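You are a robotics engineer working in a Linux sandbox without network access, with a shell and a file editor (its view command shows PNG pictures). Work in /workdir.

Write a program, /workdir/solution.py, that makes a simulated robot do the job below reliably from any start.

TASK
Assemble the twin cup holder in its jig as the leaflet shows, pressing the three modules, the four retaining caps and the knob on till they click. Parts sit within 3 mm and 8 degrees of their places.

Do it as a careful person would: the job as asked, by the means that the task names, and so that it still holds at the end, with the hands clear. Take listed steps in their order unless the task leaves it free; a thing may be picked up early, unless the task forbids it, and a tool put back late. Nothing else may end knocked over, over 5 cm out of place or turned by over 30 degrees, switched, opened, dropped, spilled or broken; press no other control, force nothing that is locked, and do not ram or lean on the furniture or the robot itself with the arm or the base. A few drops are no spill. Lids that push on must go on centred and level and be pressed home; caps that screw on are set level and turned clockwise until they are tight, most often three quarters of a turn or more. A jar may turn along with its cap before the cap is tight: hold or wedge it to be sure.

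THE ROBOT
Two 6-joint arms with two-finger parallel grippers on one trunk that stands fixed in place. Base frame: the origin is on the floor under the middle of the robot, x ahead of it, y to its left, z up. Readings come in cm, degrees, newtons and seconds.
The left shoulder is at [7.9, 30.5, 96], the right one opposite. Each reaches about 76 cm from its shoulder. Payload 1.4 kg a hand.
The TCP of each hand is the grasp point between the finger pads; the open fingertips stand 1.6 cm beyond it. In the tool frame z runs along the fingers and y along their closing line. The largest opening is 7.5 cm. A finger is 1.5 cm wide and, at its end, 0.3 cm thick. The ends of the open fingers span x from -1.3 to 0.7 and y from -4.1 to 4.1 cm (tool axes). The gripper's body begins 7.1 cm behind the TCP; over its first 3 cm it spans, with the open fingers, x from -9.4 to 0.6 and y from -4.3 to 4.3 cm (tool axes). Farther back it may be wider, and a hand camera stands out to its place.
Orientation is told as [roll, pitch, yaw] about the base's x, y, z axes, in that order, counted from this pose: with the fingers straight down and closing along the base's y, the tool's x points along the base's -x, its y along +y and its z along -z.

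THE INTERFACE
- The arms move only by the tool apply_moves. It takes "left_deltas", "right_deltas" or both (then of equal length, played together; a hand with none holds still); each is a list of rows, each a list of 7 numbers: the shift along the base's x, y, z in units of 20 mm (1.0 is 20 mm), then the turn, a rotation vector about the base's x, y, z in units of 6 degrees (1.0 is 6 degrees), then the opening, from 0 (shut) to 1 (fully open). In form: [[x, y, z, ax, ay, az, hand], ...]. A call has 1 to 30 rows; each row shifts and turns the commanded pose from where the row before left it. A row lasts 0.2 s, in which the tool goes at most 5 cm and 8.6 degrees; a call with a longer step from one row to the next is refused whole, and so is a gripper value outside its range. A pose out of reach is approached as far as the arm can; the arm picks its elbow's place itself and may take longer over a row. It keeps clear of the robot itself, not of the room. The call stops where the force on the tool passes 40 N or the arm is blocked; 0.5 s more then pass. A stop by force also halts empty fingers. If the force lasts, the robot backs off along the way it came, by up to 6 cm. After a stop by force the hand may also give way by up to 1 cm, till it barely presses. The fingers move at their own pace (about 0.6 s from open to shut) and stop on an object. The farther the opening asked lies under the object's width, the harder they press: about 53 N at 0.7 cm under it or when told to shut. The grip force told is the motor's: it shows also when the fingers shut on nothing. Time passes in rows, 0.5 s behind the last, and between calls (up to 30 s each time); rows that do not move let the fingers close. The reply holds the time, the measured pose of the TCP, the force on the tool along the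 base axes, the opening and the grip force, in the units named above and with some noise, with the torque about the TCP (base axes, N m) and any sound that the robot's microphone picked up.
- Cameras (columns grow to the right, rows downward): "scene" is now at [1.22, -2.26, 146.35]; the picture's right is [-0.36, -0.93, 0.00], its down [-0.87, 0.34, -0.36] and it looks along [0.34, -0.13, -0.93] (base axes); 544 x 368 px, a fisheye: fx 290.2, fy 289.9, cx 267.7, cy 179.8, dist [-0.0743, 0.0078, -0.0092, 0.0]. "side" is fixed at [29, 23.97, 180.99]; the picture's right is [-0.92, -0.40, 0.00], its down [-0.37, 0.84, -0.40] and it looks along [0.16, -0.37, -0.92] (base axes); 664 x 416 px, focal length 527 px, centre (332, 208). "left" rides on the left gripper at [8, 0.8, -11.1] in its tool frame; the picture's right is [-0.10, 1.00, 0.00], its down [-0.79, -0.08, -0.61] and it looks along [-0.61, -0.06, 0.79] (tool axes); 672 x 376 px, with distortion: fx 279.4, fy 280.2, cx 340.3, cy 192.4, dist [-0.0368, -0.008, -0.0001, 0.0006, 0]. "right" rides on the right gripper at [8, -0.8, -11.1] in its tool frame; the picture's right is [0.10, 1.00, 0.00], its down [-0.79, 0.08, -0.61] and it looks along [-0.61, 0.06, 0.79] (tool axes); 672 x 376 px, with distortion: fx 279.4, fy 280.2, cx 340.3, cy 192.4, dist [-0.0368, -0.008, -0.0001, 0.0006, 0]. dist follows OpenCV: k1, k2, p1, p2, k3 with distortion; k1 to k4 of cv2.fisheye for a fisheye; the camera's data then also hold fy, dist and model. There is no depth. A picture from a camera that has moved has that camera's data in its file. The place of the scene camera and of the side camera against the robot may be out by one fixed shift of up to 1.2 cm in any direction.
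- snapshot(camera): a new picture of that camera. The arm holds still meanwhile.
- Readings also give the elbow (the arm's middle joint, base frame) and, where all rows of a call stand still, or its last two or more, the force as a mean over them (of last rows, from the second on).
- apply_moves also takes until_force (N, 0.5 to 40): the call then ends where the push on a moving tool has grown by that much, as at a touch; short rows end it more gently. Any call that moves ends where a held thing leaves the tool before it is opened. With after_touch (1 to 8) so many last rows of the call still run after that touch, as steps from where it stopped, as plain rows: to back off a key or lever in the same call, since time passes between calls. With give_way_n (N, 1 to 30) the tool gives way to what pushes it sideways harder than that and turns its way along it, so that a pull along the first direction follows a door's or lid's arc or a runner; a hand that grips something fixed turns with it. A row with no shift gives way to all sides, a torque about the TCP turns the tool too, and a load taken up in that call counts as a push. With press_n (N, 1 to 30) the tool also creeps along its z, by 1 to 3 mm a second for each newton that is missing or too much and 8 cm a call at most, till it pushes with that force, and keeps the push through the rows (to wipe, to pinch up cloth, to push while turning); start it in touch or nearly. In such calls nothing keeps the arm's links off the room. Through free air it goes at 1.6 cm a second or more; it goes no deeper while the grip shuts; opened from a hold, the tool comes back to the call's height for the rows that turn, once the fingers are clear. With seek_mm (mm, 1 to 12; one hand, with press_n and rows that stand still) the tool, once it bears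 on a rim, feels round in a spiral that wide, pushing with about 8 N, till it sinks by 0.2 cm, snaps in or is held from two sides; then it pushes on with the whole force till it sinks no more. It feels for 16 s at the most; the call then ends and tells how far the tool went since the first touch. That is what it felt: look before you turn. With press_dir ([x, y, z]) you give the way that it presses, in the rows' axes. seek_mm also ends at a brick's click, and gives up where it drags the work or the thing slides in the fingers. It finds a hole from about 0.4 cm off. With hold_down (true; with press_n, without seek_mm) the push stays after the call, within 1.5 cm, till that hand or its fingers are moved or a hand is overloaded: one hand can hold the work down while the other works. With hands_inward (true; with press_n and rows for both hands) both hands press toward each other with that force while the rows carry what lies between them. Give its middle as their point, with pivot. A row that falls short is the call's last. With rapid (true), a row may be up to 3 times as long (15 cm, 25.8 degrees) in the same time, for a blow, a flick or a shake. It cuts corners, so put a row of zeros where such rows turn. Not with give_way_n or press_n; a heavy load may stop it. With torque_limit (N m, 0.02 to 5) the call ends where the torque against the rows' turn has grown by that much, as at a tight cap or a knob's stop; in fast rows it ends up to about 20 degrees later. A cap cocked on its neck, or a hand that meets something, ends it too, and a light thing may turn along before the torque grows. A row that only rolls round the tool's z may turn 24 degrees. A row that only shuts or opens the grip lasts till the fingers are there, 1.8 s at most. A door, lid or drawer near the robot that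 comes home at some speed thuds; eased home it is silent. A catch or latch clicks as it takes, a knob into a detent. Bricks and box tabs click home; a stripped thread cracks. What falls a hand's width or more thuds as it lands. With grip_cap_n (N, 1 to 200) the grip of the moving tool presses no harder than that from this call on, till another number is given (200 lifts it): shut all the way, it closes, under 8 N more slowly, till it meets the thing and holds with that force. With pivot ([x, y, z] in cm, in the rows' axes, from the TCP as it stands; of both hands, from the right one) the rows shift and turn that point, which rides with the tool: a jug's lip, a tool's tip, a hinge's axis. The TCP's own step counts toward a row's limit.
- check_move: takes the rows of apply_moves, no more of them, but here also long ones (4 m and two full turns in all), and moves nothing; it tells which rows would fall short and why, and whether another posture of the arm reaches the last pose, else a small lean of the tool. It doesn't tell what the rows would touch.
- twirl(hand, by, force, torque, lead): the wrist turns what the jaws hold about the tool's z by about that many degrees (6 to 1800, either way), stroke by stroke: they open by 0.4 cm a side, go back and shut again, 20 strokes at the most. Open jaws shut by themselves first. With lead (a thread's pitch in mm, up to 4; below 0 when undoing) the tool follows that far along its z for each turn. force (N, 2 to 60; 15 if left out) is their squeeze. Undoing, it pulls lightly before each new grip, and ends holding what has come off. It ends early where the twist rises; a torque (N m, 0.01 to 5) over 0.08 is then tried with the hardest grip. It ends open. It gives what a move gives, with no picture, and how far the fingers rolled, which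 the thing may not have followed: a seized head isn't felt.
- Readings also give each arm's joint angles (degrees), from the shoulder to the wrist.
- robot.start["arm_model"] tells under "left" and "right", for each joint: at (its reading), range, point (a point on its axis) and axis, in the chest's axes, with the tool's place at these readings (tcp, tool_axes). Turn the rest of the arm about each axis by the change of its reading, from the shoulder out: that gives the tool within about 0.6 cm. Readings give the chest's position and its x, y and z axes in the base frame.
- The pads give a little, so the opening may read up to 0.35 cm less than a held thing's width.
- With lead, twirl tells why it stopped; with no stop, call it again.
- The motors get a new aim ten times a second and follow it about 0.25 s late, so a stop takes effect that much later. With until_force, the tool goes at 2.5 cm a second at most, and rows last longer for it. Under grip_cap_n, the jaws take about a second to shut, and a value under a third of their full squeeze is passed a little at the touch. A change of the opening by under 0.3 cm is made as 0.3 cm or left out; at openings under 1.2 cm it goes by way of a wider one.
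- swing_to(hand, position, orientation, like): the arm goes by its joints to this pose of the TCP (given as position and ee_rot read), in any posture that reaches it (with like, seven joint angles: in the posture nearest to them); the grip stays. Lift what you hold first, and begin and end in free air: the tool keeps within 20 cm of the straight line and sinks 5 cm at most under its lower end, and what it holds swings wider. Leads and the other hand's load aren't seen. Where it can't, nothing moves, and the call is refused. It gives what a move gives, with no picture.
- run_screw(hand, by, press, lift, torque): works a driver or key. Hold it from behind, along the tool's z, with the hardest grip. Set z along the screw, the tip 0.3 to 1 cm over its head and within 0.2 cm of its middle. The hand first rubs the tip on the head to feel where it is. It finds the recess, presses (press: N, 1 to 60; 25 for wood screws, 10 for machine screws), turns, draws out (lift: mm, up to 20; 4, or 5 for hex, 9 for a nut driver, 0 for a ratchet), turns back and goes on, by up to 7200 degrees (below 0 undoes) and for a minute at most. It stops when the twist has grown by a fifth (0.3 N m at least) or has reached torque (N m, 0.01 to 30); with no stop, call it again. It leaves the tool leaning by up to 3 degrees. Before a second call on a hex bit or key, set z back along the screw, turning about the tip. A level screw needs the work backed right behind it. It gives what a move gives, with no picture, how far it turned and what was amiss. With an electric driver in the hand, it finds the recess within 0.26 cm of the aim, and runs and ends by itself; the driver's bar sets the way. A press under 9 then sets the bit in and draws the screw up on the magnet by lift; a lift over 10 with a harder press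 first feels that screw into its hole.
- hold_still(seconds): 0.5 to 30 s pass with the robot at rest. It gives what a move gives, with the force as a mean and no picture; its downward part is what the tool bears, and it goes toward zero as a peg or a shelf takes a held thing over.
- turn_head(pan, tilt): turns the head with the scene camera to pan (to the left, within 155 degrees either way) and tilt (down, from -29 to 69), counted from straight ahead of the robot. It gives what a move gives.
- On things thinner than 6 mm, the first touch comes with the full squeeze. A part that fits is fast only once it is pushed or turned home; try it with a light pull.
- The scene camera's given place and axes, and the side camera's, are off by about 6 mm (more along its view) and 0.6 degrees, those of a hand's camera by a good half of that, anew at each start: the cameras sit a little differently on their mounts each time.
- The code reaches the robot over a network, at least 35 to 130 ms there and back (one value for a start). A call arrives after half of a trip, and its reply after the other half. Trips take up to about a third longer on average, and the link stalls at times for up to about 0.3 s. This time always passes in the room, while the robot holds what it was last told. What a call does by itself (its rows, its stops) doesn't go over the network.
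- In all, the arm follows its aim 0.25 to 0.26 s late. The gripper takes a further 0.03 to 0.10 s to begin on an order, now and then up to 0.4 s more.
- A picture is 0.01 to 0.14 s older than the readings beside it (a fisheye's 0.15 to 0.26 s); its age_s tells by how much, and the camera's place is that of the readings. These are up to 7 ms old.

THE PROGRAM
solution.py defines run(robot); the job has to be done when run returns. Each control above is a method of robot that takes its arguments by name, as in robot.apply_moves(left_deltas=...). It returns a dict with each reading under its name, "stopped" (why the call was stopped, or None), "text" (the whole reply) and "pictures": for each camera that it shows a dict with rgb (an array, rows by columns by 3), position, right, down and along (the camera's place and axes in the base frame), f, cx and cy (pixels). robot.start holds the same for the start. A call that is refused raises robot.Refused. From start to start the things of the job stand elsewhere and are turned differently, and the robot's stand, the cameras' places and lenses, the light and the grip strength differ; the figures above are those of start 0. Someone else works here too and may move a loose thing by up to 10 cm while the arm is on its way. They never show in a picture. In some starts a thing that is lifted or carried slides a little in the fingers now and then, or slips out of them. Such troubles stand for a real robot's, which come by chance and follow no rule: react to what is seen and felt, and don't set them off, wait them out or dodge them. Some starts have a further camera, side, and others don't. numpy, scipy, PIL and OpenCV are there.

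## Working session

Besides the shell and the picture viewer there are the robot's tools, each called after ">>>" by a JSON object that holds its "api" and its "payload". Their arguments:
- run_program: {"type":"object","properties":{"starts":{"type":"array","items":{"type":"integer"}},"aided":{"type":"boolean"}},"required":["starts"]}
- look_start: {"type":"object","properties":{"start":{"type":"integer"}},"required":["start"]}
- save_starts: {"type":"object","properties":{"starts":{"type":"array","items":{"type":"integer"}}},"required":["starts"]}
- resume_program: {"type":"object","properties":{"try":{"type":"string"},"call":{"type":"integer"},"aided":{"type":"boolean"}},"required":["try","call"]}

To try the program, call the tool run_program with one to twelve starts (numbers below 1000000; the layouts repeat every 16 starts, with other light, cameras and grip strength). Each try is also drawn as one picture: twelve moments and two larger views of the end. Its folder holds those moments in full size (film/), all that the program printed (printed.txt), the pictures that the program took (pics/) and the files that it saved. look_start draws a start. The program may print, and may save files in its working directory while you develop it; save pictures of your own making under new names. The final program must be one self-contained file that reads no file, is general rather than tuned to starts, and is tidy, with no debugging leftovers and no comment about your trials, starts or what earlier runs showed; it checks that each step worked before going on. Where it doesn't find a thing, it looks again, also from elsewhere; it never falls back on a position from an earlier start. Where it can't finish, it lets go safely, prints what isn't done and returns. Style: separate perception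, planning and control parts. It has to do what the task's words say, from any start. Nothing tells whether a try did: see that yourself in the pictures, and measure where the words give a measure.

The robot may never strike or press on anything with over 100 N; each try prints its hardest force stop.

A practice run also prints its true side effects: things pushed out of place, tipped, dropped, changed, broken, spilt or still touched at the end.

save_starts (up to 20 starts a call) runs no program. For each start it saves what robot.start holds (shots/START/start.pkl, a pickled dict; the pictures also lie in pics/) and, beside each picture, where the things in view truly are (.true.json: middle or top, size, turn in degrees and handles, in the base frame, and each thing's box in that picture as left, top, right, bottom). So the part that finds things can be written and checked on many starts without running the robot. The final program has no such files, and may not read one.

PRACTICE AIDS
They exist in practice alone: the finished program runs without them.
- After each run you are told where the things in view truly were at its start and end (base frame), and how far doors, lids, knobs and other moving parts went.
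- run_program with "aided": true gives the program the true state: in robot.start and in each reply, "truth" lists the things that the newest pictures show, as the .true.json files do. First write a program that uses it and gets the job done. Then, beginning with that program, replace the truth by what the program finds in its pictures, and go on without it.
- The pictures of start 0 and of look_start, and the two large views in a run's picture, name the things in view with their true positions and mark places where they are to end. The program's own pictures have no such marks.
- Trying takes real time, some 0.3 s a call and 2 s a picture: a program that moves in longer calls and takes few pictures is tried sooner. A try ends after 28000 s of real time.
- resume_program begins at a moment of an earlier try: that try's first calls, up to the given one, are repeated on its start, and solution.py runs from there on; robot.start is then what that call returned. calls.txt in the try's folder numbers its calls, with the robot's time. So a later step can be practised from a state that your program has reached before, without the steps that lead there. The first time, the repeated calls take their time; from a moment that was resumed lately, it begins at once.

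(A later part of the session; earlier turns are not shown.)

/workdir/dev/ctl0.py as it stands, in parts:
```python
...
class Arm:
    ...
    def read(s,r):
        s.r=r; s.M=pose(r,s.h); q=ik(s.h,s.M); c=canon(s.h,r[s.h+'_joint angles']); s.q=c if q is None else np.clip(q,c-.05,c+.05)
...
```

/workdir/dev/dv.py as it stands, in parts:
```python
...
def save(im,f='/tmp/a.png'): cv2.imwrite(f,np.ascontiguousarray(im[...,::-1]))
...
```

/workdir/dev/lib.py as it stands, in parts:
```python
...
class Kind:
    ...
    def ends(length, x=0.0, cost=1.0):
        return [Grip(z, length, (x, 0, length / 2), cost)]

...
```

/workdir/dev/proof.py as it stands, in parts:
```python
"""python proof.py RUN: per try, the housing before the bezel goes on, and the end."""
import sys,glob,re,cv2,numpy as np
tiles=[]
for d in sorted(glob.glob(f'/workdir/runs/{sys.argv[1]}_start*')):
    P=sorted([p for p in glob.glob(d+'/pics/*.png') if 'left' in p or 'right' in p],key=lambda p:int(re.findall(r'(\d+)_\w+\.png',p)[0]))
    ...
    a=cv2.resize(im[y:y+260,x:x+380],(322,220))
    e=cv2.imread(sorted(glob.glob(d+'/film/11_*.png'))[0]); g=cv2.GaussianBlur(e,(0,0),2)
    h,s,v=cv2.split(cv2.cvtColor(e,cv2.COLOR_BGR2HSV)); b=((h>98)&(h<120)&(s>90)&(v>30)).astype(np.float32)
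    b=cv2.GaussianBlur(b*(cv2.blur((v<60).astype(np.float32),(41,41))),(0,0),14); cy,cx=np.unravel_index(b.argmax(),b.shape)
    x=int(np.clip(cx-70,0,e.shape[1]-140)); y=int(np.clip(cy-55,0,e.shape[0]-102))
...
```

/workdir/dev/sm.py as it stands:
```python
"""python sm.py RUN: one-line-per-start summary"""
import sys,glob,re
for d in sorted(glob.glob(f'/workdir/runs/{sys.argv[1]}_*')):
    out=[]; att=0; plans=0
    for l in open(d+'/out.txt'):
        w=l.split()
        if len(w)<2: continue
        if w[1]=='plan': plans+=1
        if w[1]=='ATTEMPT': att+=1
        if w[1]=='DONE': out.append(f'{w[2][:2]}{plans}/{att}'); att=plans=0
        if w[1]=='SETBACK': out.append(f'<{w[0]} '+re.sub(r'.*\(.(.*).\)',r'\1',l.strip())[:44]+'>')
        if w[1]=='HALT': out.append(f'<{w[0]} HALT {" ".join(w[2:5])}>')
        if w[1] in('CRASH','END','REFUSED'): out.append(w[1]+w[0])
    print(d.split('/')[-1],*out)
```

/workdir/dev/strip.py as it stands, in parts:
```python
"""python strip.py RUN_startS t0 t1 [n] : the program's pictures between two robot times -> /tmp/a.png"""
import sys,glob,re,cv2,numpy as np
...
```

```bash
cd /workdir/dev; python sm.py 032 2>&1 | cut -c1-420; python - <<'E'
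s=open('proof.py').read()
s=s.replace("cy,cx=np.unravel_index(b.argmax(),b.shape)","b[270:]=0; cy,cx=np.unravel_index(b.argmax(),b.shape)")
open('proof.py','w').write(s)
E
python proof.py 032; grep -c "heard snap" ../runs/032_*/out.txt | tr '\n' ' '
```

```text
032_start400 ma1/1 ma2/1 gr1/1 gr2/1 gr3/1 gr2/1 gr2/1 gr2/1 di2/1 <874 HALT stopped in row> la3/1 ch3/1 ri2/2 ri1/4 be1/1 ca1/1 ca1/1 ca2/1 ca2/2 kn1/2 END1596
032_start401 ma1/1 ma2/1 gr1/1 gr1/1 gr5/1 gr2/1 gr2/1 gr2/1 di3/2 la2/2 ch2/1 ri1/1 ri2/1 be2/1 ca1/1 ca1/1 ca1/1 ca1/1 kn2/1 END1545
032_start402 ma1/1 ma2/1 gr1/1 gr2/1 gr1/1 gr2/1 gr1/1 <549 the grip missed a grip finger> gr3/1 di3/2 la3/1 ch2/1 ri2/1 ri1/1 be3/1 ca1/1 ca1/1 ca1/1 ca1/1 kn1/1 END1414
032_start403 ma1/1 ma2/1 gr2/1 gr1/1 gr2/1 gr2/1 gr2/1 gr2/1 di4/2 la4/1 ch3/1 ri1/2 ri2/1 be3/1 ca1/1 ca1/1 ca1/1 ca1/1 kn2/1 END1655
032_start410 ma1/1 ma1/1 gr1/2 <263 the grip missed a grip finger> gr2/1 gr1/1 gr2/1 gr2/1 gr2/1 di4/1 la3/1 ch3/3 ri2/1 <1181 a ring is not where it should be> ri4/2 be1/1 ca1/2 ca1/1 ca1/1 ca2/1 kn1/2 END1626
032_start412 ma1/1 ma1/1 gr1/2 gr1/1 gr2/1 gr2/1 gr2/1 gr2/1 di3/1 la3/1 ch4/1 ri1/1 ri2/1 be1/2 ca1/1 ca1/1 ca1/1 ca1/1 kn1/1 END1522
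032_start414 ma1/1 ma3/1 gr1/2 gr1/1 <377 the grip missed a grip finger> gr2/1 gr1/1 gr2/1 gr2/1 di4/2 la5/4 ch2/1 ri1/1 ri2/1 be4/1 ca1/1 ca1/1 ca1/1 ca1/1 kn1/3 END1677
032_start415 ma2/1 ma2/2 gr1/1 gr1/1 gr1/1 gr1/1 <493 a grip finger is not where it should be> gr7/1 gr2/1 di3/2 <949 HALT a pose is> <950 a pose is out of reach> <964 HALT stopped in row> <983 HALT stopped in row> la4/1 ch3/3 ri1/2 ri2/1 be2/1 ca1/1 ca1/1 ca1/1 ca1/1 kn1/1 END1627
032_start418 ma1/1 ma2/1 gr1/1 gr1/1 gr1/1 gr1/1 gr2/1 gr2/1 di3/1 la3/1 ch2/1 <1041 a ring won't go home> ri3/6 ri1/1 be3/1 ca1/1 ca1/1 ca1/1 ca1/1 kn1/1 END1502
032_start419 ma1/1 ma2/3 gr2/1 gr1/1 gr2/1 gr2/1 gr2/1 gr2/1 di4/3 la4/1 ch3/1 ri1/1 ri2/1 be4/1 ca1/1 ca1/1 ca1/3 ca2/1 kn2/1 END1787
../runs/032_start400/out.txt:8 ../runs/032_start401/out.txt:8 ../runs/032_start402/out.txt:8 ../runs/032_start403/out.txt:8 ../runs/032_start410/out.txt:8 ../runs/032_start412/out.txt:8 ../runs/032_start414/out.txt:8 ../runs/032_start415/out.txt:8 ../runs/032_start418/out.txt:8 ../runs/032_start419/out.txt:8 
```

View /tmp/proof.png

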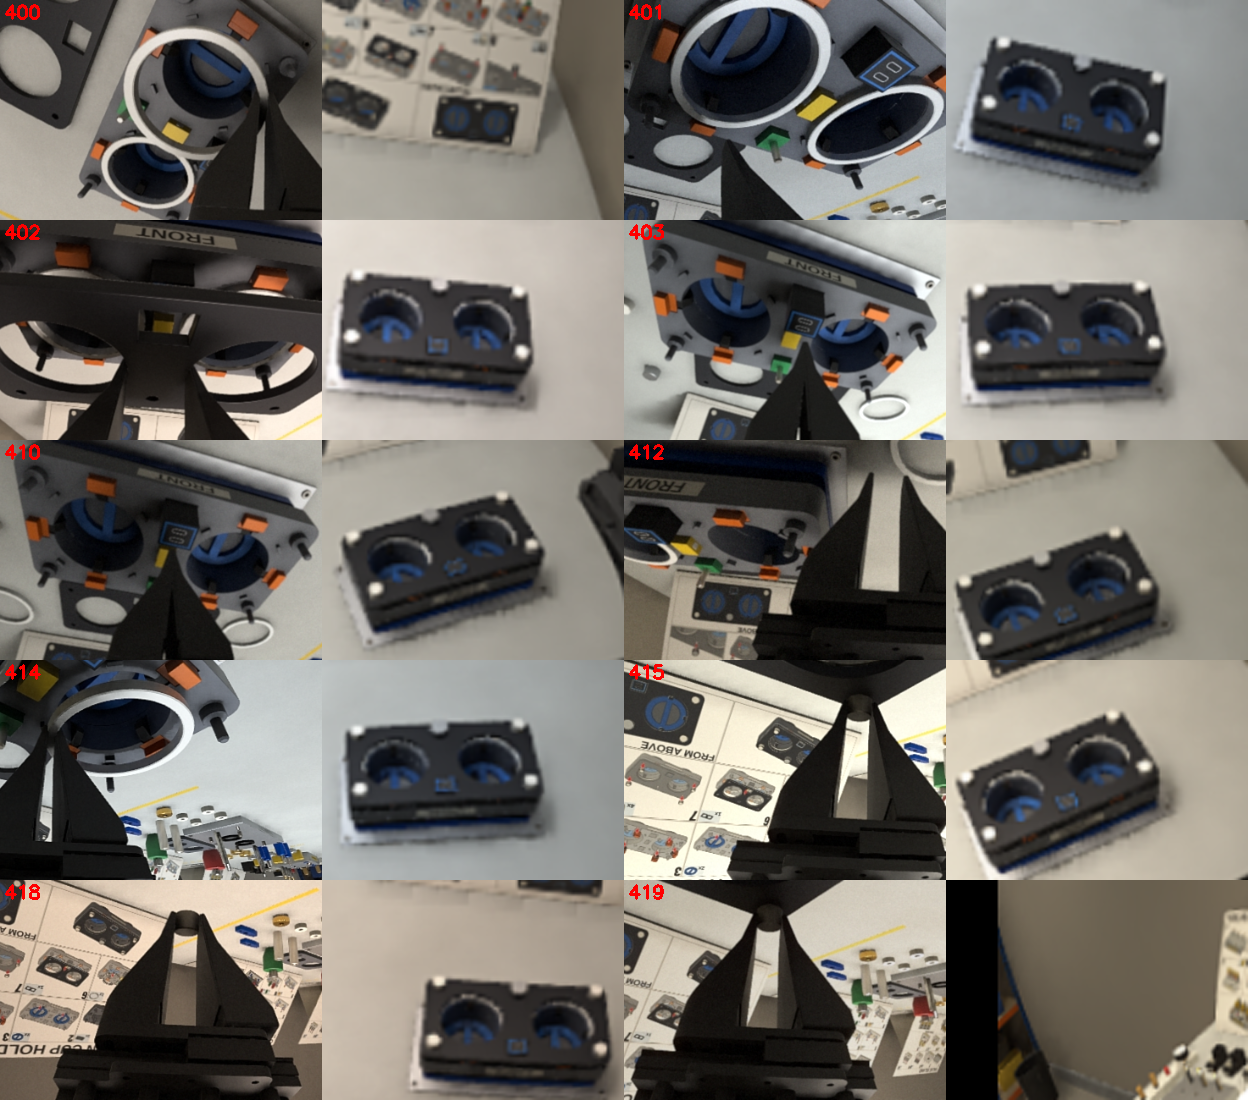

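```bash
cd /workdir/dev; cat > ends.py <<'E'
"""python ends.py RUN [starts]: the end views"""
import cv2,glob,sys,numpy as np
t=[]
for d in sorted(glob.glob(f'/workdir/runs/{sys.argv[1]}_start*')):
    s=d.split('start')[1]
    if len(sys.argv)>2 and s not in sys.argv[2:]: continue
    e=cv2.imread(sorted(glob.glob(d+'/film/11_*.png'))[0])[30:280,150:490]
    e=cv2.resize(e,None,fx=1.15,fy=1.15,interpolation=cv2.INTER_CUBIC); cv2.putText(e,s,(4,18),0,.6,(0,0,255),2); t.append(e)
n=min(len(t),4)
while len(t)%n: t.append(t[0]*0)
cv2.imwrite('/tmp/a.png',np.vstack([np.hstack(t[i:i+n]) for i in range(0,len(t),n)]))
E
python ends.py 032 400 419; awk '$1>=925 && $1<=1000' ../runs/032_start415/out.txt | grep -vE "trim|anchor|held #|cand" | cut -c1-230
```

```text
925  sunk [.03 .01 -.78]
926  seen [.03 .07 -.73]
926 ATTEMPT lamp 0 level True
929   placed #195 .87 .90 81 [.00 .00 1.54 -.17 -.50 .82]
938  poke right .72 15.00 [.13 -.54 1.16]
939  press 10 2.14 [-3.6, -1.5, 11.4] 0 [-.04 4.74 1.52 -.67 -.04 .01]
940  press 18 2.16 [-2.8, -2.0, 19.0] 0 [.02 7.18 2.91 -1.03 -.15 -.01]
942  press 24 2.20 [-2.9, -1.4, 26.6] 0 [-.02 9.15 4.02 -1.48 -.10 -.03]
943  press 29 1.72 [-.4, -.6, 28.4] 0 [-.01 10.17 4.69 -1.93 -.19 .01]
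945   TEXT heard snap
945  press 33 1.54 [3.2, .5, 7.0] 1 [-.01 12.21 4.52 -.40 .31 .00]
949   TEXT right hand out of reach, approached as far as the arm can row 1 (row 1: the arm can't take that pose from this posture; short by 4.4 cm and 6.0 degrees)
949   HALT a pose is out of reach [-.02 -10.38 8.13 -.65 .01 .01]
950 SETBACK Overreach('a pose is out of reach')
952   placed #198 .65 .86 49 [.00 -.01 .02 .30 -.50 .21]
959  poke right .78 15.00 [.15 -.01 .03]
960  press 10 .86 [-3.3, -.7, 11.2] 0 [.00 4.58 1.61 -.18 -.14 -.09]
962  press 18 .93 [-.4, .1, 20.4] 0 [-.04 7.34 2.95 -.43 -.12 -.12]
963  press 24 .83 [-2.9, -1.4, 26.9] 0 [-.07 9.06 4.15 -.92 -.25 -.20]
964   HALT stopped in row 4 (right hand): the arm was blocked (hand on something outside); the commanded pose is now the measured one [.04 11.06 5.58 -1.21 -.40 -.30]
967   placed #201 .86 .91 44 [-.01 .00 -.05 -.08 -.05 -.32]
976  poke right .78 15.00 [.12 -.13 -.07]
977  press 10 .86 [-4.2, -.5, 11.2] 0 [-.04 4.73 1.55 -.49 -.15 -.07]
979  press 18 .93 [-3.6, -.4, 20.3] 0 [-.04 7.31 2.93 -.69 -.24 -.18]
980  press 24 .90 [-3.0, -.6, 25.8] 0 [-.01 9.14 4.04 -1.07 -.36 -.20]
982  press 29 .45 [-1.9, -.9, 30.9] 0 [.02 10.30 4.77 -1.51 -.43 -.31]
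983   HALT stopped in row 3 (right hand): the arm was blocked (hand on something outside); the commanded pose is now the measured one [-.03 12.90 6.10 -2.23 -.58 -.36]
985   placed #204 .84 .89 44 [-.00 .00 -.05 -.03 -.10 -.35]
985 DONE lamp
985 STATE 600 cpu 91.68 MB 368
985 plan charger right  lean 25 55 cost 10.12 place None .00 pad [.00 .00 2.00]
992   locate charger #206 A .91 .03 .00 [-.09 -.13 -.29 -.43 -.05 -.06]
996   locate charger #208 A .81 2.13 .04 [2.39 -3.38 -.22 -1.20 -.26 -179.71]
996 plan charger right  lean 50 35 cost 10.50 place None .00 pad [.00 .00 2.90]
```

View /tmp/a.png

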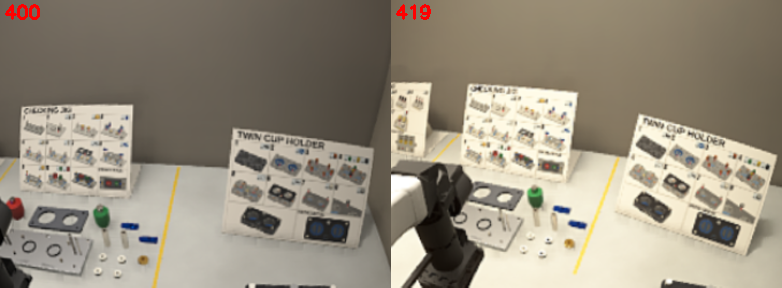

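```bash
cd /workdir/dev; ls src; ls /workdir/runs/032_start400 /workdir/runs/032_start400/film; grep -n "_poke" -A42 src/85_handle.py | sed -n 1,140p
```

```text
10_geometry.py
20_shapes.py
25_robot.py
30_parts.py
40_edges.py
45_search.py
47_finding.py
50_calibration.py
55_world.py
57_watch.py
58_survey.py
60_clearance.py
62_grasps.py
63_drags.py
64_paths.py
66_views.py
70_arm.py
72_hands.py
80_fit.py
85_handle.py
90_job.py
/workdir/runs/032_start400:
calls.txt
film
film.png
log.pkl
out.txt
pics
printed.txt
solution.py
state_120.pkl
state_152.pkl
state_199.pkl
state_263.pkl
state_309.pkl
state_358.pkl
state_406.pkl
state_459.pkl
state_51.pkl
state_527.pkl
state_603.pkl
state_669.pkl
state_744.pkl
state_75.pkl
state_782.pkl
state_820.pkl
state_853.pkl
state_885.pkl
state_941.pkl
state_987.pkl

/workdir/runs/032_start400/film:
00_0s.png
01_40s.png
02_124s.png
03_177s.png
04_255s.png
05_356s.png
06_552s.png
07_765s.png
08_946s.png
09_1111s.png
10_1368s.png
11_1596s.png
172:    def _poke(self, part, goal, forces):
173-        """Presses a part that sits in its place down with the fingertips; gives the arm that did it."""
174-        kind, space = part.kind, self.hands.space(part)
175-        body = kind.shape.prisms[0].vertices()
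176-        top = kind.shape.skin[np.abs(kind.shape.skin[:, 2] - body[:, 2].max()) < 0.05].mean(0)
177-        shaft, proud = kind.height - top[2], max(part.pose[2, 3] - goal[2, 3], 0)
178-        opening = 0.95 * (shaft > 0.5)
179:        options = [(*plan_poke(space, hand, carry(lifted(goal, 0.3), top), opening), hand) for hand in HANDS]
180-        cost, tool, hand = min(options, key=lambda option: option[0])
181-        if cost >= NEVER:
182-            raise Setback(f"a {kind.name} can't be pressed home")
183-        arm, tool = self.hands.arms[hand], lifted(tool, proud - 0.3)
184-        self.trying = hand, tool
185-        self.hands.travel(arm, lifted(tool, shaft + 1.5), opening=opening)
186-        self.watcher.anchor(arm, arm.look(), [(kind.shape, part.pose)], part)
187-        arm.trim(shift(*TIP_EDGE), lifted(tool, shaft + 0.5) @ shift(*TIP_EDGE), 0.1)
188-        if opening:
189-            arm.slide(arm.arc(tool, TIP_EDGE, 0.5), 0.1)
190-        arm.lower(TIP_EDGE, arm.tool[2, 3] - tool[2, 3] + 0.2, 1.0)
191-        arm.lower(TIP_EDGE, arm.tool[2, 3] - tool[2, 3] + proud + 0.1, 3.0)
192-        log(' poke', hand, cost, lean_of(tool), carry(inverse(goal) @ arm.tool, TIP_EDGE) - top)  #dbg
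193-        off = carry(inverse(goal) @ arm.tool, TIP_EDGE) - top
194-        if off[2] > -0.3 and norm(off[:2]) < 1.2:
195-            arm.press(TIP_EDGE, forces, carry(goal, top)[2])
196-        arm.rise(HOVER)
197-        return arm
198-
199-    def _check(self, arm, part, place):
200-        """The step from its place of a part that was let go there. If need be it looks again from elsewhere."""
201-        step = self.watcher.in_place(arm, part, place) if arm else None
202-        for bearing in (0, 60, -60):
203-            if step is None and (arm := self.hands.face(part.middle, 18, bearing, -5)):
204-                step = self.watcher.in_place(arm, part, place)
205-        if step is None:
206-            raise self._lose(part, part.middle)
207-        return step
208-
209-    def _seat(self, arm, part, place, clicks):
210-        """Sees that a part that sits in its place is home, and presses it there if not. Else it stays loose."""
211-        kind = part.kind
212-        goal = most_like(kind, self.world.housing @ kind.places[place], part.pose)
213-        proud, askew = (0.17, 2.5) if kind.name == "ring" else (0.2 if kind.clicks else 0.3, 6.0)
214-        for pokes in range(4):
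215-            if kind.clicks and self.hands.clicks > clicks:
216-                break
217-            step = self._check(arm, part, place)
218-            part.pose = nudge(goal, step)
219-            if step[2] < proud and norm(step[3:]) < askew and pokes >= 2 * kind.clicks:
220-                break
221-            if pokes == 3 or kind.name in ("ring", "bezel"):
--
224:            arm = self._poke(part, goal, CLICK_FORCES if kind.clicks else (6,))
225-        part.pose, part.place = goal, place
226-
227-    def _carry(self, arm, part, move):
228-        kind, clicks = part.kind, self.hands.clicks
229-        if move.place is not None:      # of the part's like turns, take the one that ends as its place is turned
230-            spin = inverse(move.goal) @ self.world.housing @ kind.places[move.place]
231-            part.pose, move.goal, move.grasp = part.pose @ spin, move.goal @ spin, inverse(spin) @ move.grasp
232-        hold, origin, part.stuck = self._pick(arm, part, move), part.pose, False
233-        try:
234-            arm.rise(4.0)
235-            if not self.watcher.in_hand(hold, arm.look(), 1.5) and kind.flat:
236-                raise Setback(f"a {kind.name} does not sit in the fingers as it should")
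237-            if move.place is None:
238-                self._set_down(hold, move.goal)
239-                return
240-            self.trying = arm.hand, move.goal @ move.grasp
241-            Fitter(hold, move, self.hands, self.watcher).insert()
242-            self._release(hold)
243-        except Setback:
244-            self._put_back(hold, origin)
245-            raise
246-        self._seat(arm, part, move.place, clicks)
247-
248-    def advance(self, part):
249-        """Makes the next move on a part's way into the housing. What fails is tried another way next time."""
250-        self.trying, place = None, self.world.place_under(part)
251-        try:
252-            if place is not None and not part.stuck:
253-                self._seat(None, part, place, self.hands.clicks)
254-            else:
255-                arm, move = self._approach(part)
256-                (self._carry if move.drag is None else self._drag)(arm, part, move)
257-        except Setback:
258-            part.setbacks += 1
259-            part.certainty *= not part.kind.stud
260-            self.world.failures += filter(None, [self.trying])
261-            raise
```

```bash
cd /workdir/dev; cat src/70_arm.py
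```

```text
# ======================================================================================
# Control: one arm
# ======================================================================================

class Setback(Exception):
    """A step did not work out as planned."""


class Halted(Setback):
    """A move was stopped before its end."""


class Overreach(Halted):
    """A move led past the end of the arm's reach."""


class Impasse(Exception):
    """The job can't be carried on."""


class Arm:
    """Moves one arm by its joints, aiming past each target by what the joint's friction holds back."""

    def __init__(self, robot, hand):
        self.robot, self.hand = robot, hand
        self.grip, self.trend = MAX_OPENING, np.zeros(6)
        self.friction = np.array([0.37, 1.6, 1.0, 0.85, 0.7, 0.75])
        self.droop, self.lessons = np.array([0.0, -0.3, 0.0, -0.12, 0.0, 0.05]), np.zeros(6)
        self.reply = self.q = self.width = self.aim = None
        self.clicks, self.random = 0, np.random.default_rng(0)
        self._read(robot.start)
        mount = fit_camera_mount(Picture(robot.start["pictures"][hand]), camera_mount(hand), self.width)
        self.calibration = Calibration(hand, mount)

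    @property
    def tool(self):
        return self.calibration.tool(self.q, self.trend)

    def _read(self, reply):
        """Takes the joint angles from a reply, refined by the finer figures of the tool's pose."""
        side, angles = SIDE[self.hand], reply[self.hand + "_joint angles"]
        q = np.array([-side * angles[0], angles[1], angles[3], angles[4], side * (angles[5] - 90), side * angles[6]])
        rotation = Rotation.from_euler("xyz", reply[self.hand + "_ee_rot"], degrees=True).as_matrix() @ FINGERS_DOWN
        points, axes, _, tool = joint_axes(self.hand, q)
        scale = np.repeat([3.0, 1.0], 3)
        slopes = np.c_[np.cross(axes, tool[:3, 3] - points) * DEG, axes] * scale
        error = gap(pose(rotation, reply[self.hand + "_position"]), tool) * scale
        q = q + np.linalg.solve(slopes @ slopes.T + np.eye(6), slopes @ error)
        if self.q is not None:
            self.trend = np.clip(self.trend + np.where(np.abs(q - self.q) > 0.1, (q - self.q) / 0.2, 0), -1, 1)
        self.reply, self.q, self.width = reply, q, reply[self.hand + "_width"]
        self._listen(reply)

    def _listen(self, reply):
        self.clicks += any(sound in str(reply.get("heard", "")) for sound in ("snap", "click"))

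    def take_over(self):
        """Sets the robot's commanded pose to where the arm is, so that it is known from here on."""
        self.aim = within_limits(self.q + self.droop, 2)
        tool = forward(self.hand, self.aim)
        angles = Rotation.from_matrix(tool[:3, :3] @ FINGERS_DOWN).as_euler("xyz", degrees=True)
        try:
            self._read(self.robot.swing_to(hand=self.hand, position=tool[:3, 3].tolist(), orientation=angles.tolist(),
                                           like=list(self.reply[self.hand + "_joint angles"])))
        except self.robot.Refused as refusal:
            log('  REFUSED', refusal)  #dbg
            self.aim = self.q

    def send(self, aims):
        """Commands the joint aims, one a row."""
        rows = []
        for aim in within_limits(aims, 2):
            step = gap(forward(self.hand, aim), forward(self.hand, self.aim))
            count = int(max(norm(step[:3]) / 4.9, norm(step[3:]) / 8.5)) + 1
            rows += [[*(step / count / np.repeat([2, 6], 3)).tolist(), self.grip / MAX_OPENING]] * count
            self.aim = aim
        for first in range(0, len(rows), 30):
            try:
                self._read(self.robot.apply_moves(**{self.hand + "_deltas": rows[first:first + 30]}))
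                halt = Halted(self.reply["stopped"]) if self.reply["stopped"] else None
                if not halt and "out of reach" in self.reply["text"]:
                    halt = Overreach("a pose is out of reach")
            except self.robot.Refused as refusal:
                halt = Halted(str(refusal))
            for key in self.reply: (key in ('stopped', 'text', 't', 'truth', 'pictures') or key.startswith(('left_', 'right_', 'chest', 'head ', 'hardest', 'stops so', 'left joints', 'right joints', 'stopped'))) or log('  TEXT', key, self.reply[key])  #dbg
            if halt:
                log('  HALT', halt, self.aim - self.q)  #dbg
                self.take_over()
                raise halt

    def aims_for(self, targets):
        """The aims that draw the joints through the targets; a joint at rest is left in balance."""
        here, aims = self.q, []
        drag = np.zeros(6)
        for target in targets:
            moving = np.abs(target - here) > 0.02
            drag = np.where(moving, np.sign(target - here), drag)
            here = np.where(moving, target, here)
            aims.append(here + self.droop + drag * self.friction)
        return aims

    def follow(self, targets, rest=1, free=False):
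        """Runs through the joint targets, one a row, and rests for some rows. In free air it learns the friction."""
        start, aims = self.q, self.aims_for(targets)
        self.send(aims + aims[-1:] * rest)
        if free and rest:
            lead = self.aim - targets[-1] - self.droop
            path = np.array([start, *targets])
            run = np.sign(lead) * (targets[-1] - path)
            clear = (run.max(0) > 1.0) & (run.min(0) > -0.02) & (np.abs(lead) > 0.1)
            rate = clear * np.maximum(1 / (4 + self.lessons), 0.06)
            short = np.clip(targets[-1] - self.q, -0.6, 0.6)
            self.friction, self.droop = self.friction + rate * short * np.sign(lead), self.droop + rate * short
            self.lessons += clear

    def glide(self, waypoints, rest=1, pace=1.0, free=False):
        """Moves smoothly through the joint waypoints."""
        path = np.array([self.q, *within_limits(waypoints)])
        tools = forward(self.hand, path)
        steps = gap(tools[1:], tools[:-1])
        rows = np.max([norm(steps[:, :3], axis=1) / 4, norm(steps[:, 3:], axis=1) / 7,
                       np.abs(np.diff(path, axis=0)).max(1) / 7], axis=0) / pace
        marks = np.r_[0, np.cumsum(rows + 1e-6)]
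        count = int(marks[-1] + min(2.0, 2 * marks[-1])) + 1
        speed = np.minimum(np.minimum(np.arange(1, count + 1), np.arange(count, 0, -1)), 3)
        places = np.cumsum(speed) / speed.sum() * marks[-1]
        self.follow(np.stack([np.interp(places, marks, joint) for joint in path.T], 1), rest, free)

    def readings_for(self, tools):
        """The joint readings along a way of tool poses, with the play that the way takes up."""
        rough = self.calibration.readings(tools, self.trend)
        trend = np.clip(self.trend + (rough - self.calibration.readings(self.tool, self.trend)) / 0.2, -1, 1)
        return self.calibration.readings(tools, trend)

    def slide(self, tool, pace=0.3, free=False):
        """Moves the tool straight to a pose."""
        self.glide(self.readings_for(straight(self.tool, tool)), 1, pace, free)

    def rise(self, height):
        """Lifts the tool, and makes up for what the soft joints fall short of that."""
        goal = lifted(self.tool, height)
        self.slide(goal, 0.4)
        for _ in range(2):
            if goal[2, 3] - self.tool[2, 3] > 0.8:
                self.slide(lifted(goal, (goal[2, 3] - self.tool[2, 3]) / 2), 0.4)

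    def wrist_step(self, point, offset, yaw=0.0):
        """The step of shoulder and wrist that shifts a point on the tool and turns it about the vertical."""
        points, axes, _, tool = joint_axes(self.hand, self.q + self.calibration.values[9:15])
        slopes = np.c_[np.cross(axes, carry(tool, point) - points) * DEG, axes[:, 2]]
        step = np.zeros(6)
        step[[1, 3, 4, 5]] = np.linalg.solve(slopes[[1, 3, 4, 5]].T, np.r_[offset, yaw])
        return step

    def trim(self, held, goal, tolerance=0.1, tries=8):
        """Brings a frame that rides on the tool to a pose, with the joints that move most finely."""
        extra = np.zeros(6)
        for _ in range(tries):
            error = gap(goal, self.tool @ held)
            if norm(error[:3]) > 1.0 or norm(error[3:5]) > 1.8:
                self.slide(goal @ inverse(held), 0.15)
                continue
            if np.abs(error[:3] * (1, 1, 0.4)).max() < tolerance and abs(error[5]) < 0.7:
                return True
            step = self.wrist_step(held[:3, 3], error[:3], error[5])
            step *= np.abs(step) > np.array([0, 1.6, 0, 1.2, 1.6, 0]) * tolerance + (0, 0, 0, 0, 0, 0.4)
            start = self.q
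            self.send([self.aims_for([start + step])[0] + extra * (extra * step > 0)] * 2)
            log('    trim', step[[1, 3, 4, 5]], self.q - start)  #dbg
            stuck = (step != 0) & (np.abs(self.q - start) < 0.05)
            extra = np.where(stuck, extra * (extra * step > 0) + 0.15 * np.sign(step), 0)
        return False

    def arc(self, tool, point, height):
        """The pose that a tool pose becomes when the shoulder alone raises a point on it by a height."""
        points, axes, _, _ = joint_axes(self.hand, self.calibration.readings(tool) + self.calibration.values[9:15])
        centre = points[1] + self.calibration.values[:3]
        angle = height / np.cross(axes[1], carry(tool, point) - centre)[2] / DEG
        return shift(*centre) @ pose(turn(axes[1] * angle)) @ shift(*-centre) @ tool

    def lower(self, point, depth, force=0.0):
        """Lowers a point on the tool with the shoulder alone, while friction holds the other joints."""
        step = self.wrist_step(point, -depth * Z_AXIS) * np.eye(6)[1]
        shares = np.linspace(0, 1, int(abs(depth) / 0.3) + 3)[1:]
        self.push([self.q + step * share for share in shares], np.outer(shares ** 3, -force * Z_AXIS), point)

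    def push(self, targets, forces, point, rest=1):
        """Runs through the joint targets while a point on the tool puts the forces (N) on what it touches."""
        aims = [aim + torques_for(self.hand, q, force, carry(forward(self.hand, q), point)) / STIFFNESS
                for aim, q, force in zip(self.aims_for(targets), targets, forces)]
        self.send(aims + aims[-1:] * rest)

    def stir(self, point, radius, force, yaw=0.0):
        """Rubs a point on the tool round in a widening circle with the wrist, while it presses down."""
        angles = np.arange(1, 17) * 45.0 + self.random.uniform(0, 360)
        sizes = np.interp(np.arange(16), (0, 10, 14, 15), (0.4, 1, 1, 0))
        steps = [self.wrist_step(point, rot(2, angle) @ X_AXIS * radius * size, yaw * size * np.sin(0.6 * angle * DEG))
                 for angle, size in zip(angles, sizes)]
        targets = self.q + np.array(steps) * (0, 0, 0, 1, 1, 1) + np.outer(np.arange(1, 17), np.eye(6)[1]) * 0.025
        self.push(targets, [-force * Z_AXIS] * len(targets), point)

    def press(self, point, forces, home):
        """Presses down with a point on the tool, harder and harder, till something clicks; tells whether it did.

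        It gives up once the point has sunk past the level at which the click is due.
        """
        before, last = self.clicks, 3.0
        try:
            for force in forces:
                target = self.q + self.wrist_step(point, -0.1 * Z_AXIS) * np.eye(6)[1]
                self.push([target] * 3, np.outer(np.linspace(last, force, 4)[1:], -Z_AXIS), point)
                last = force
                log(' press', force, carry(self.tool, point)[2] - HOUSING_TOP + 0.022 * force, self.reply[self.hand + '_wrist_force'], self.clicks - before, self.aim - self.q)  #dbg
                if self.clicks > before or carry(self.tool, point)[2] + LINK_GIVE * force < home - 0.6:
                    break
            self.push([self.q] * 3, np.outer((0.6, 0.3, 0.0), -last * Z_AXIS), point, 0)
            self.relax()
        except Halted:
            pass
        return self.clicks > before

        self.grip = float(np.clip(opening, 0, MAX_OPENING))
        with suppress(Halted):      # the fingers move even if the arm can't hold its aim
            self.send([self.aim])

    def relax(self):
        """Takes all push out of the arm, without moving it."""
        self.send([self.q + self.droop])

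    def settle(self):
        """Gives the arm a moment to come to rest."""
        self.send([self.aim] * 6)

    def look(self):
        """A picture from the hand's camera, placed by the calibration."""
        reply = self.robot.snapshot(camera=self.hand)
        self._listen(reply)
        picture = Picture(reply["pictures"][self.hand])
        self.place(picture)
        picture.cover_hand(self.tool, self.width)
        return picture

    def place(self, picture):
        picture.pose = self.tool @ self.calibration.camera()
```

```bash
cd /workdir/dev; python - <<'E'
from PIL import Image
import glob
ims=[Image.open(glob.glob(f'/workdir/runs/032_start{s}/film/11_*.png')[0]).convert('RGB') for s in (400,419)]
print([i.size for i in ims])
w=sum(i.size[0] for i in ims); h=max(i.size[1] for i in ims)
o=Image.new('RGB',(w,h)); x=0
for i in ims: o.paste(i,(x,0)); x+=i.size[0]
o=o.resize((int(w*1.5),int(h*1.5)),Image.LANCZOS)
o.save('/tmp/a.png')
E
grep -n "HALT\|poke\|Setback\|press" /workdir/runs/032_start415/out.txt | sed -n 1,80p
```

```text
[(640, 400), (640, 400)]
307:493 SETBACK Setback('a grip finger is not where it should be')
445:783  poke right 2.27 20.00 [-.00 -.07 .55]
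446:784  press 10 1.43 [-2.9, -.8, 10.5] 0 [-.11 4.94 1.56 1.28 -.18 .04]
448:786  press 18 .88 [.3, -1.0, 18.6] 1 [-.13 6.97 3.38 2.41 -.24 .13]
508:938  poke right .72 15.00 [.13 -.54 1.16]
509:939  press 10 2.14 [-3.6, -1.5, 11.4] 0 [-.04 4.74 1.52 -.67 -.04 .01]
510:940  press 18 2.16 [-2.8, -2.0, 19.0] 0 [.02 7.18 2.91 -1.03 -.15 -.01]
511:942  press 24 2.20 [-2.9, -1.4, 26.6] 0 [-.02 9.15 4.02 -1.48 -.10 -.03]
512:943  press 29 1.72 [-.4, -.6, 28.4] 0 [-.01 10.17 4.69 -1.93 -.19 .01]
514:945  press 33 1.54 [3.2, .5, 7.0] 1 [-.01 12.21 4.52 -.40 .31 .00]
516:949   HALT a pose is out of reach [-.02 -10.38 8.13 -.65 .01 .01]
522:959  poke right .78 15.00 [.15 -.01 .03]
523:960  press 10 .86 [-3.3, -.7, 11.2] 0 [.00 4.58 1.61 -.18 -.14 -.09]
524:962  press 18 .93 [-.4, .1, 20.4] 0 [-.04 7.34 2.95 -.43 -.12 -.12]
525:963  press 24 .83 [-2.9, -1.4, 26.9] 0 [-.07 9.06 4.15 -.92 -.25 -.20]
526:964   HALT stopped in row 4 (right hand): the arm was blocked (hand on something outside); the commanded pose is now the measured one [.04 11.06 5.58 -1.21 -.40 -.30]
534:976  poke right .78 15.00 [.12 -.13 -.07]
535:977  press 10 .86 [-4.2, -.5, 11.2] 0 [-.04 4.73 1.55 -.49 -.15 -.07]
536:979  press 18 .93 [-3.6, -.4, 20.3] 0 [-.04 7.31 2.93 -.69 -.24 -.18]
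537:980  press 24 .90 [-3.0, -.6, 25.8] 0 [-.01 9.14 4.04 -1.07 -.36 -.20]
538:982  press 29 .45 [-1.9, -.9, 30.9] 0 [.02 10.30 4.77 -1.51 -.43 -.31]
539:983   HALT stopped in row 3 (right hand): the arm was blocked (hand on something outside); the commanded pose is now the measured one [-.03 12.90 6.10 -2.23 -.58 -.36]
619:1127  poke right .48 12.50 [-.00 -.17 .56]
620:1128  press 10 2.53 [1.0, 1.3, 12.1] 0 [.03 4.25 1.39 -1.03 -.13 -.11]
622:1130  press 18 2.05 [-.6, -.5, 18.6] 1 [-.11 5.95 2.84 -1.35 .01 -.13]
769:1398  press 10 1.70 [-3.3, -1.4, 12.7] 1 [-.04 4.27 1.71 .14 3.86 .06]
798:1453  press 10 1.73 [-3.4, -.9, 12.5] 1 [-.12 3.79 1.60 -1.27 -.33 -.20]
826:1510  press 10 1.68 [-3.1, -.5, 10.6] 1 [-.03 4.37 1.67 -.04 3.89 .05]
857:1558  press 10 1.65 [-3.7, -1.6, 10.4] 1 [-.03 4.89 2.28 3.83 -.17 -.13]
888:1615  press 10 1.78 [-4.3, -2.4, 11.5] 0 [-.16 4.39 2.14 .17 4.60 .11]
890:1616  press 18 1.74 [-.2, -.7, 22.0] 1 [-.05 7.39 3.26 .92 8.74 .12]
```

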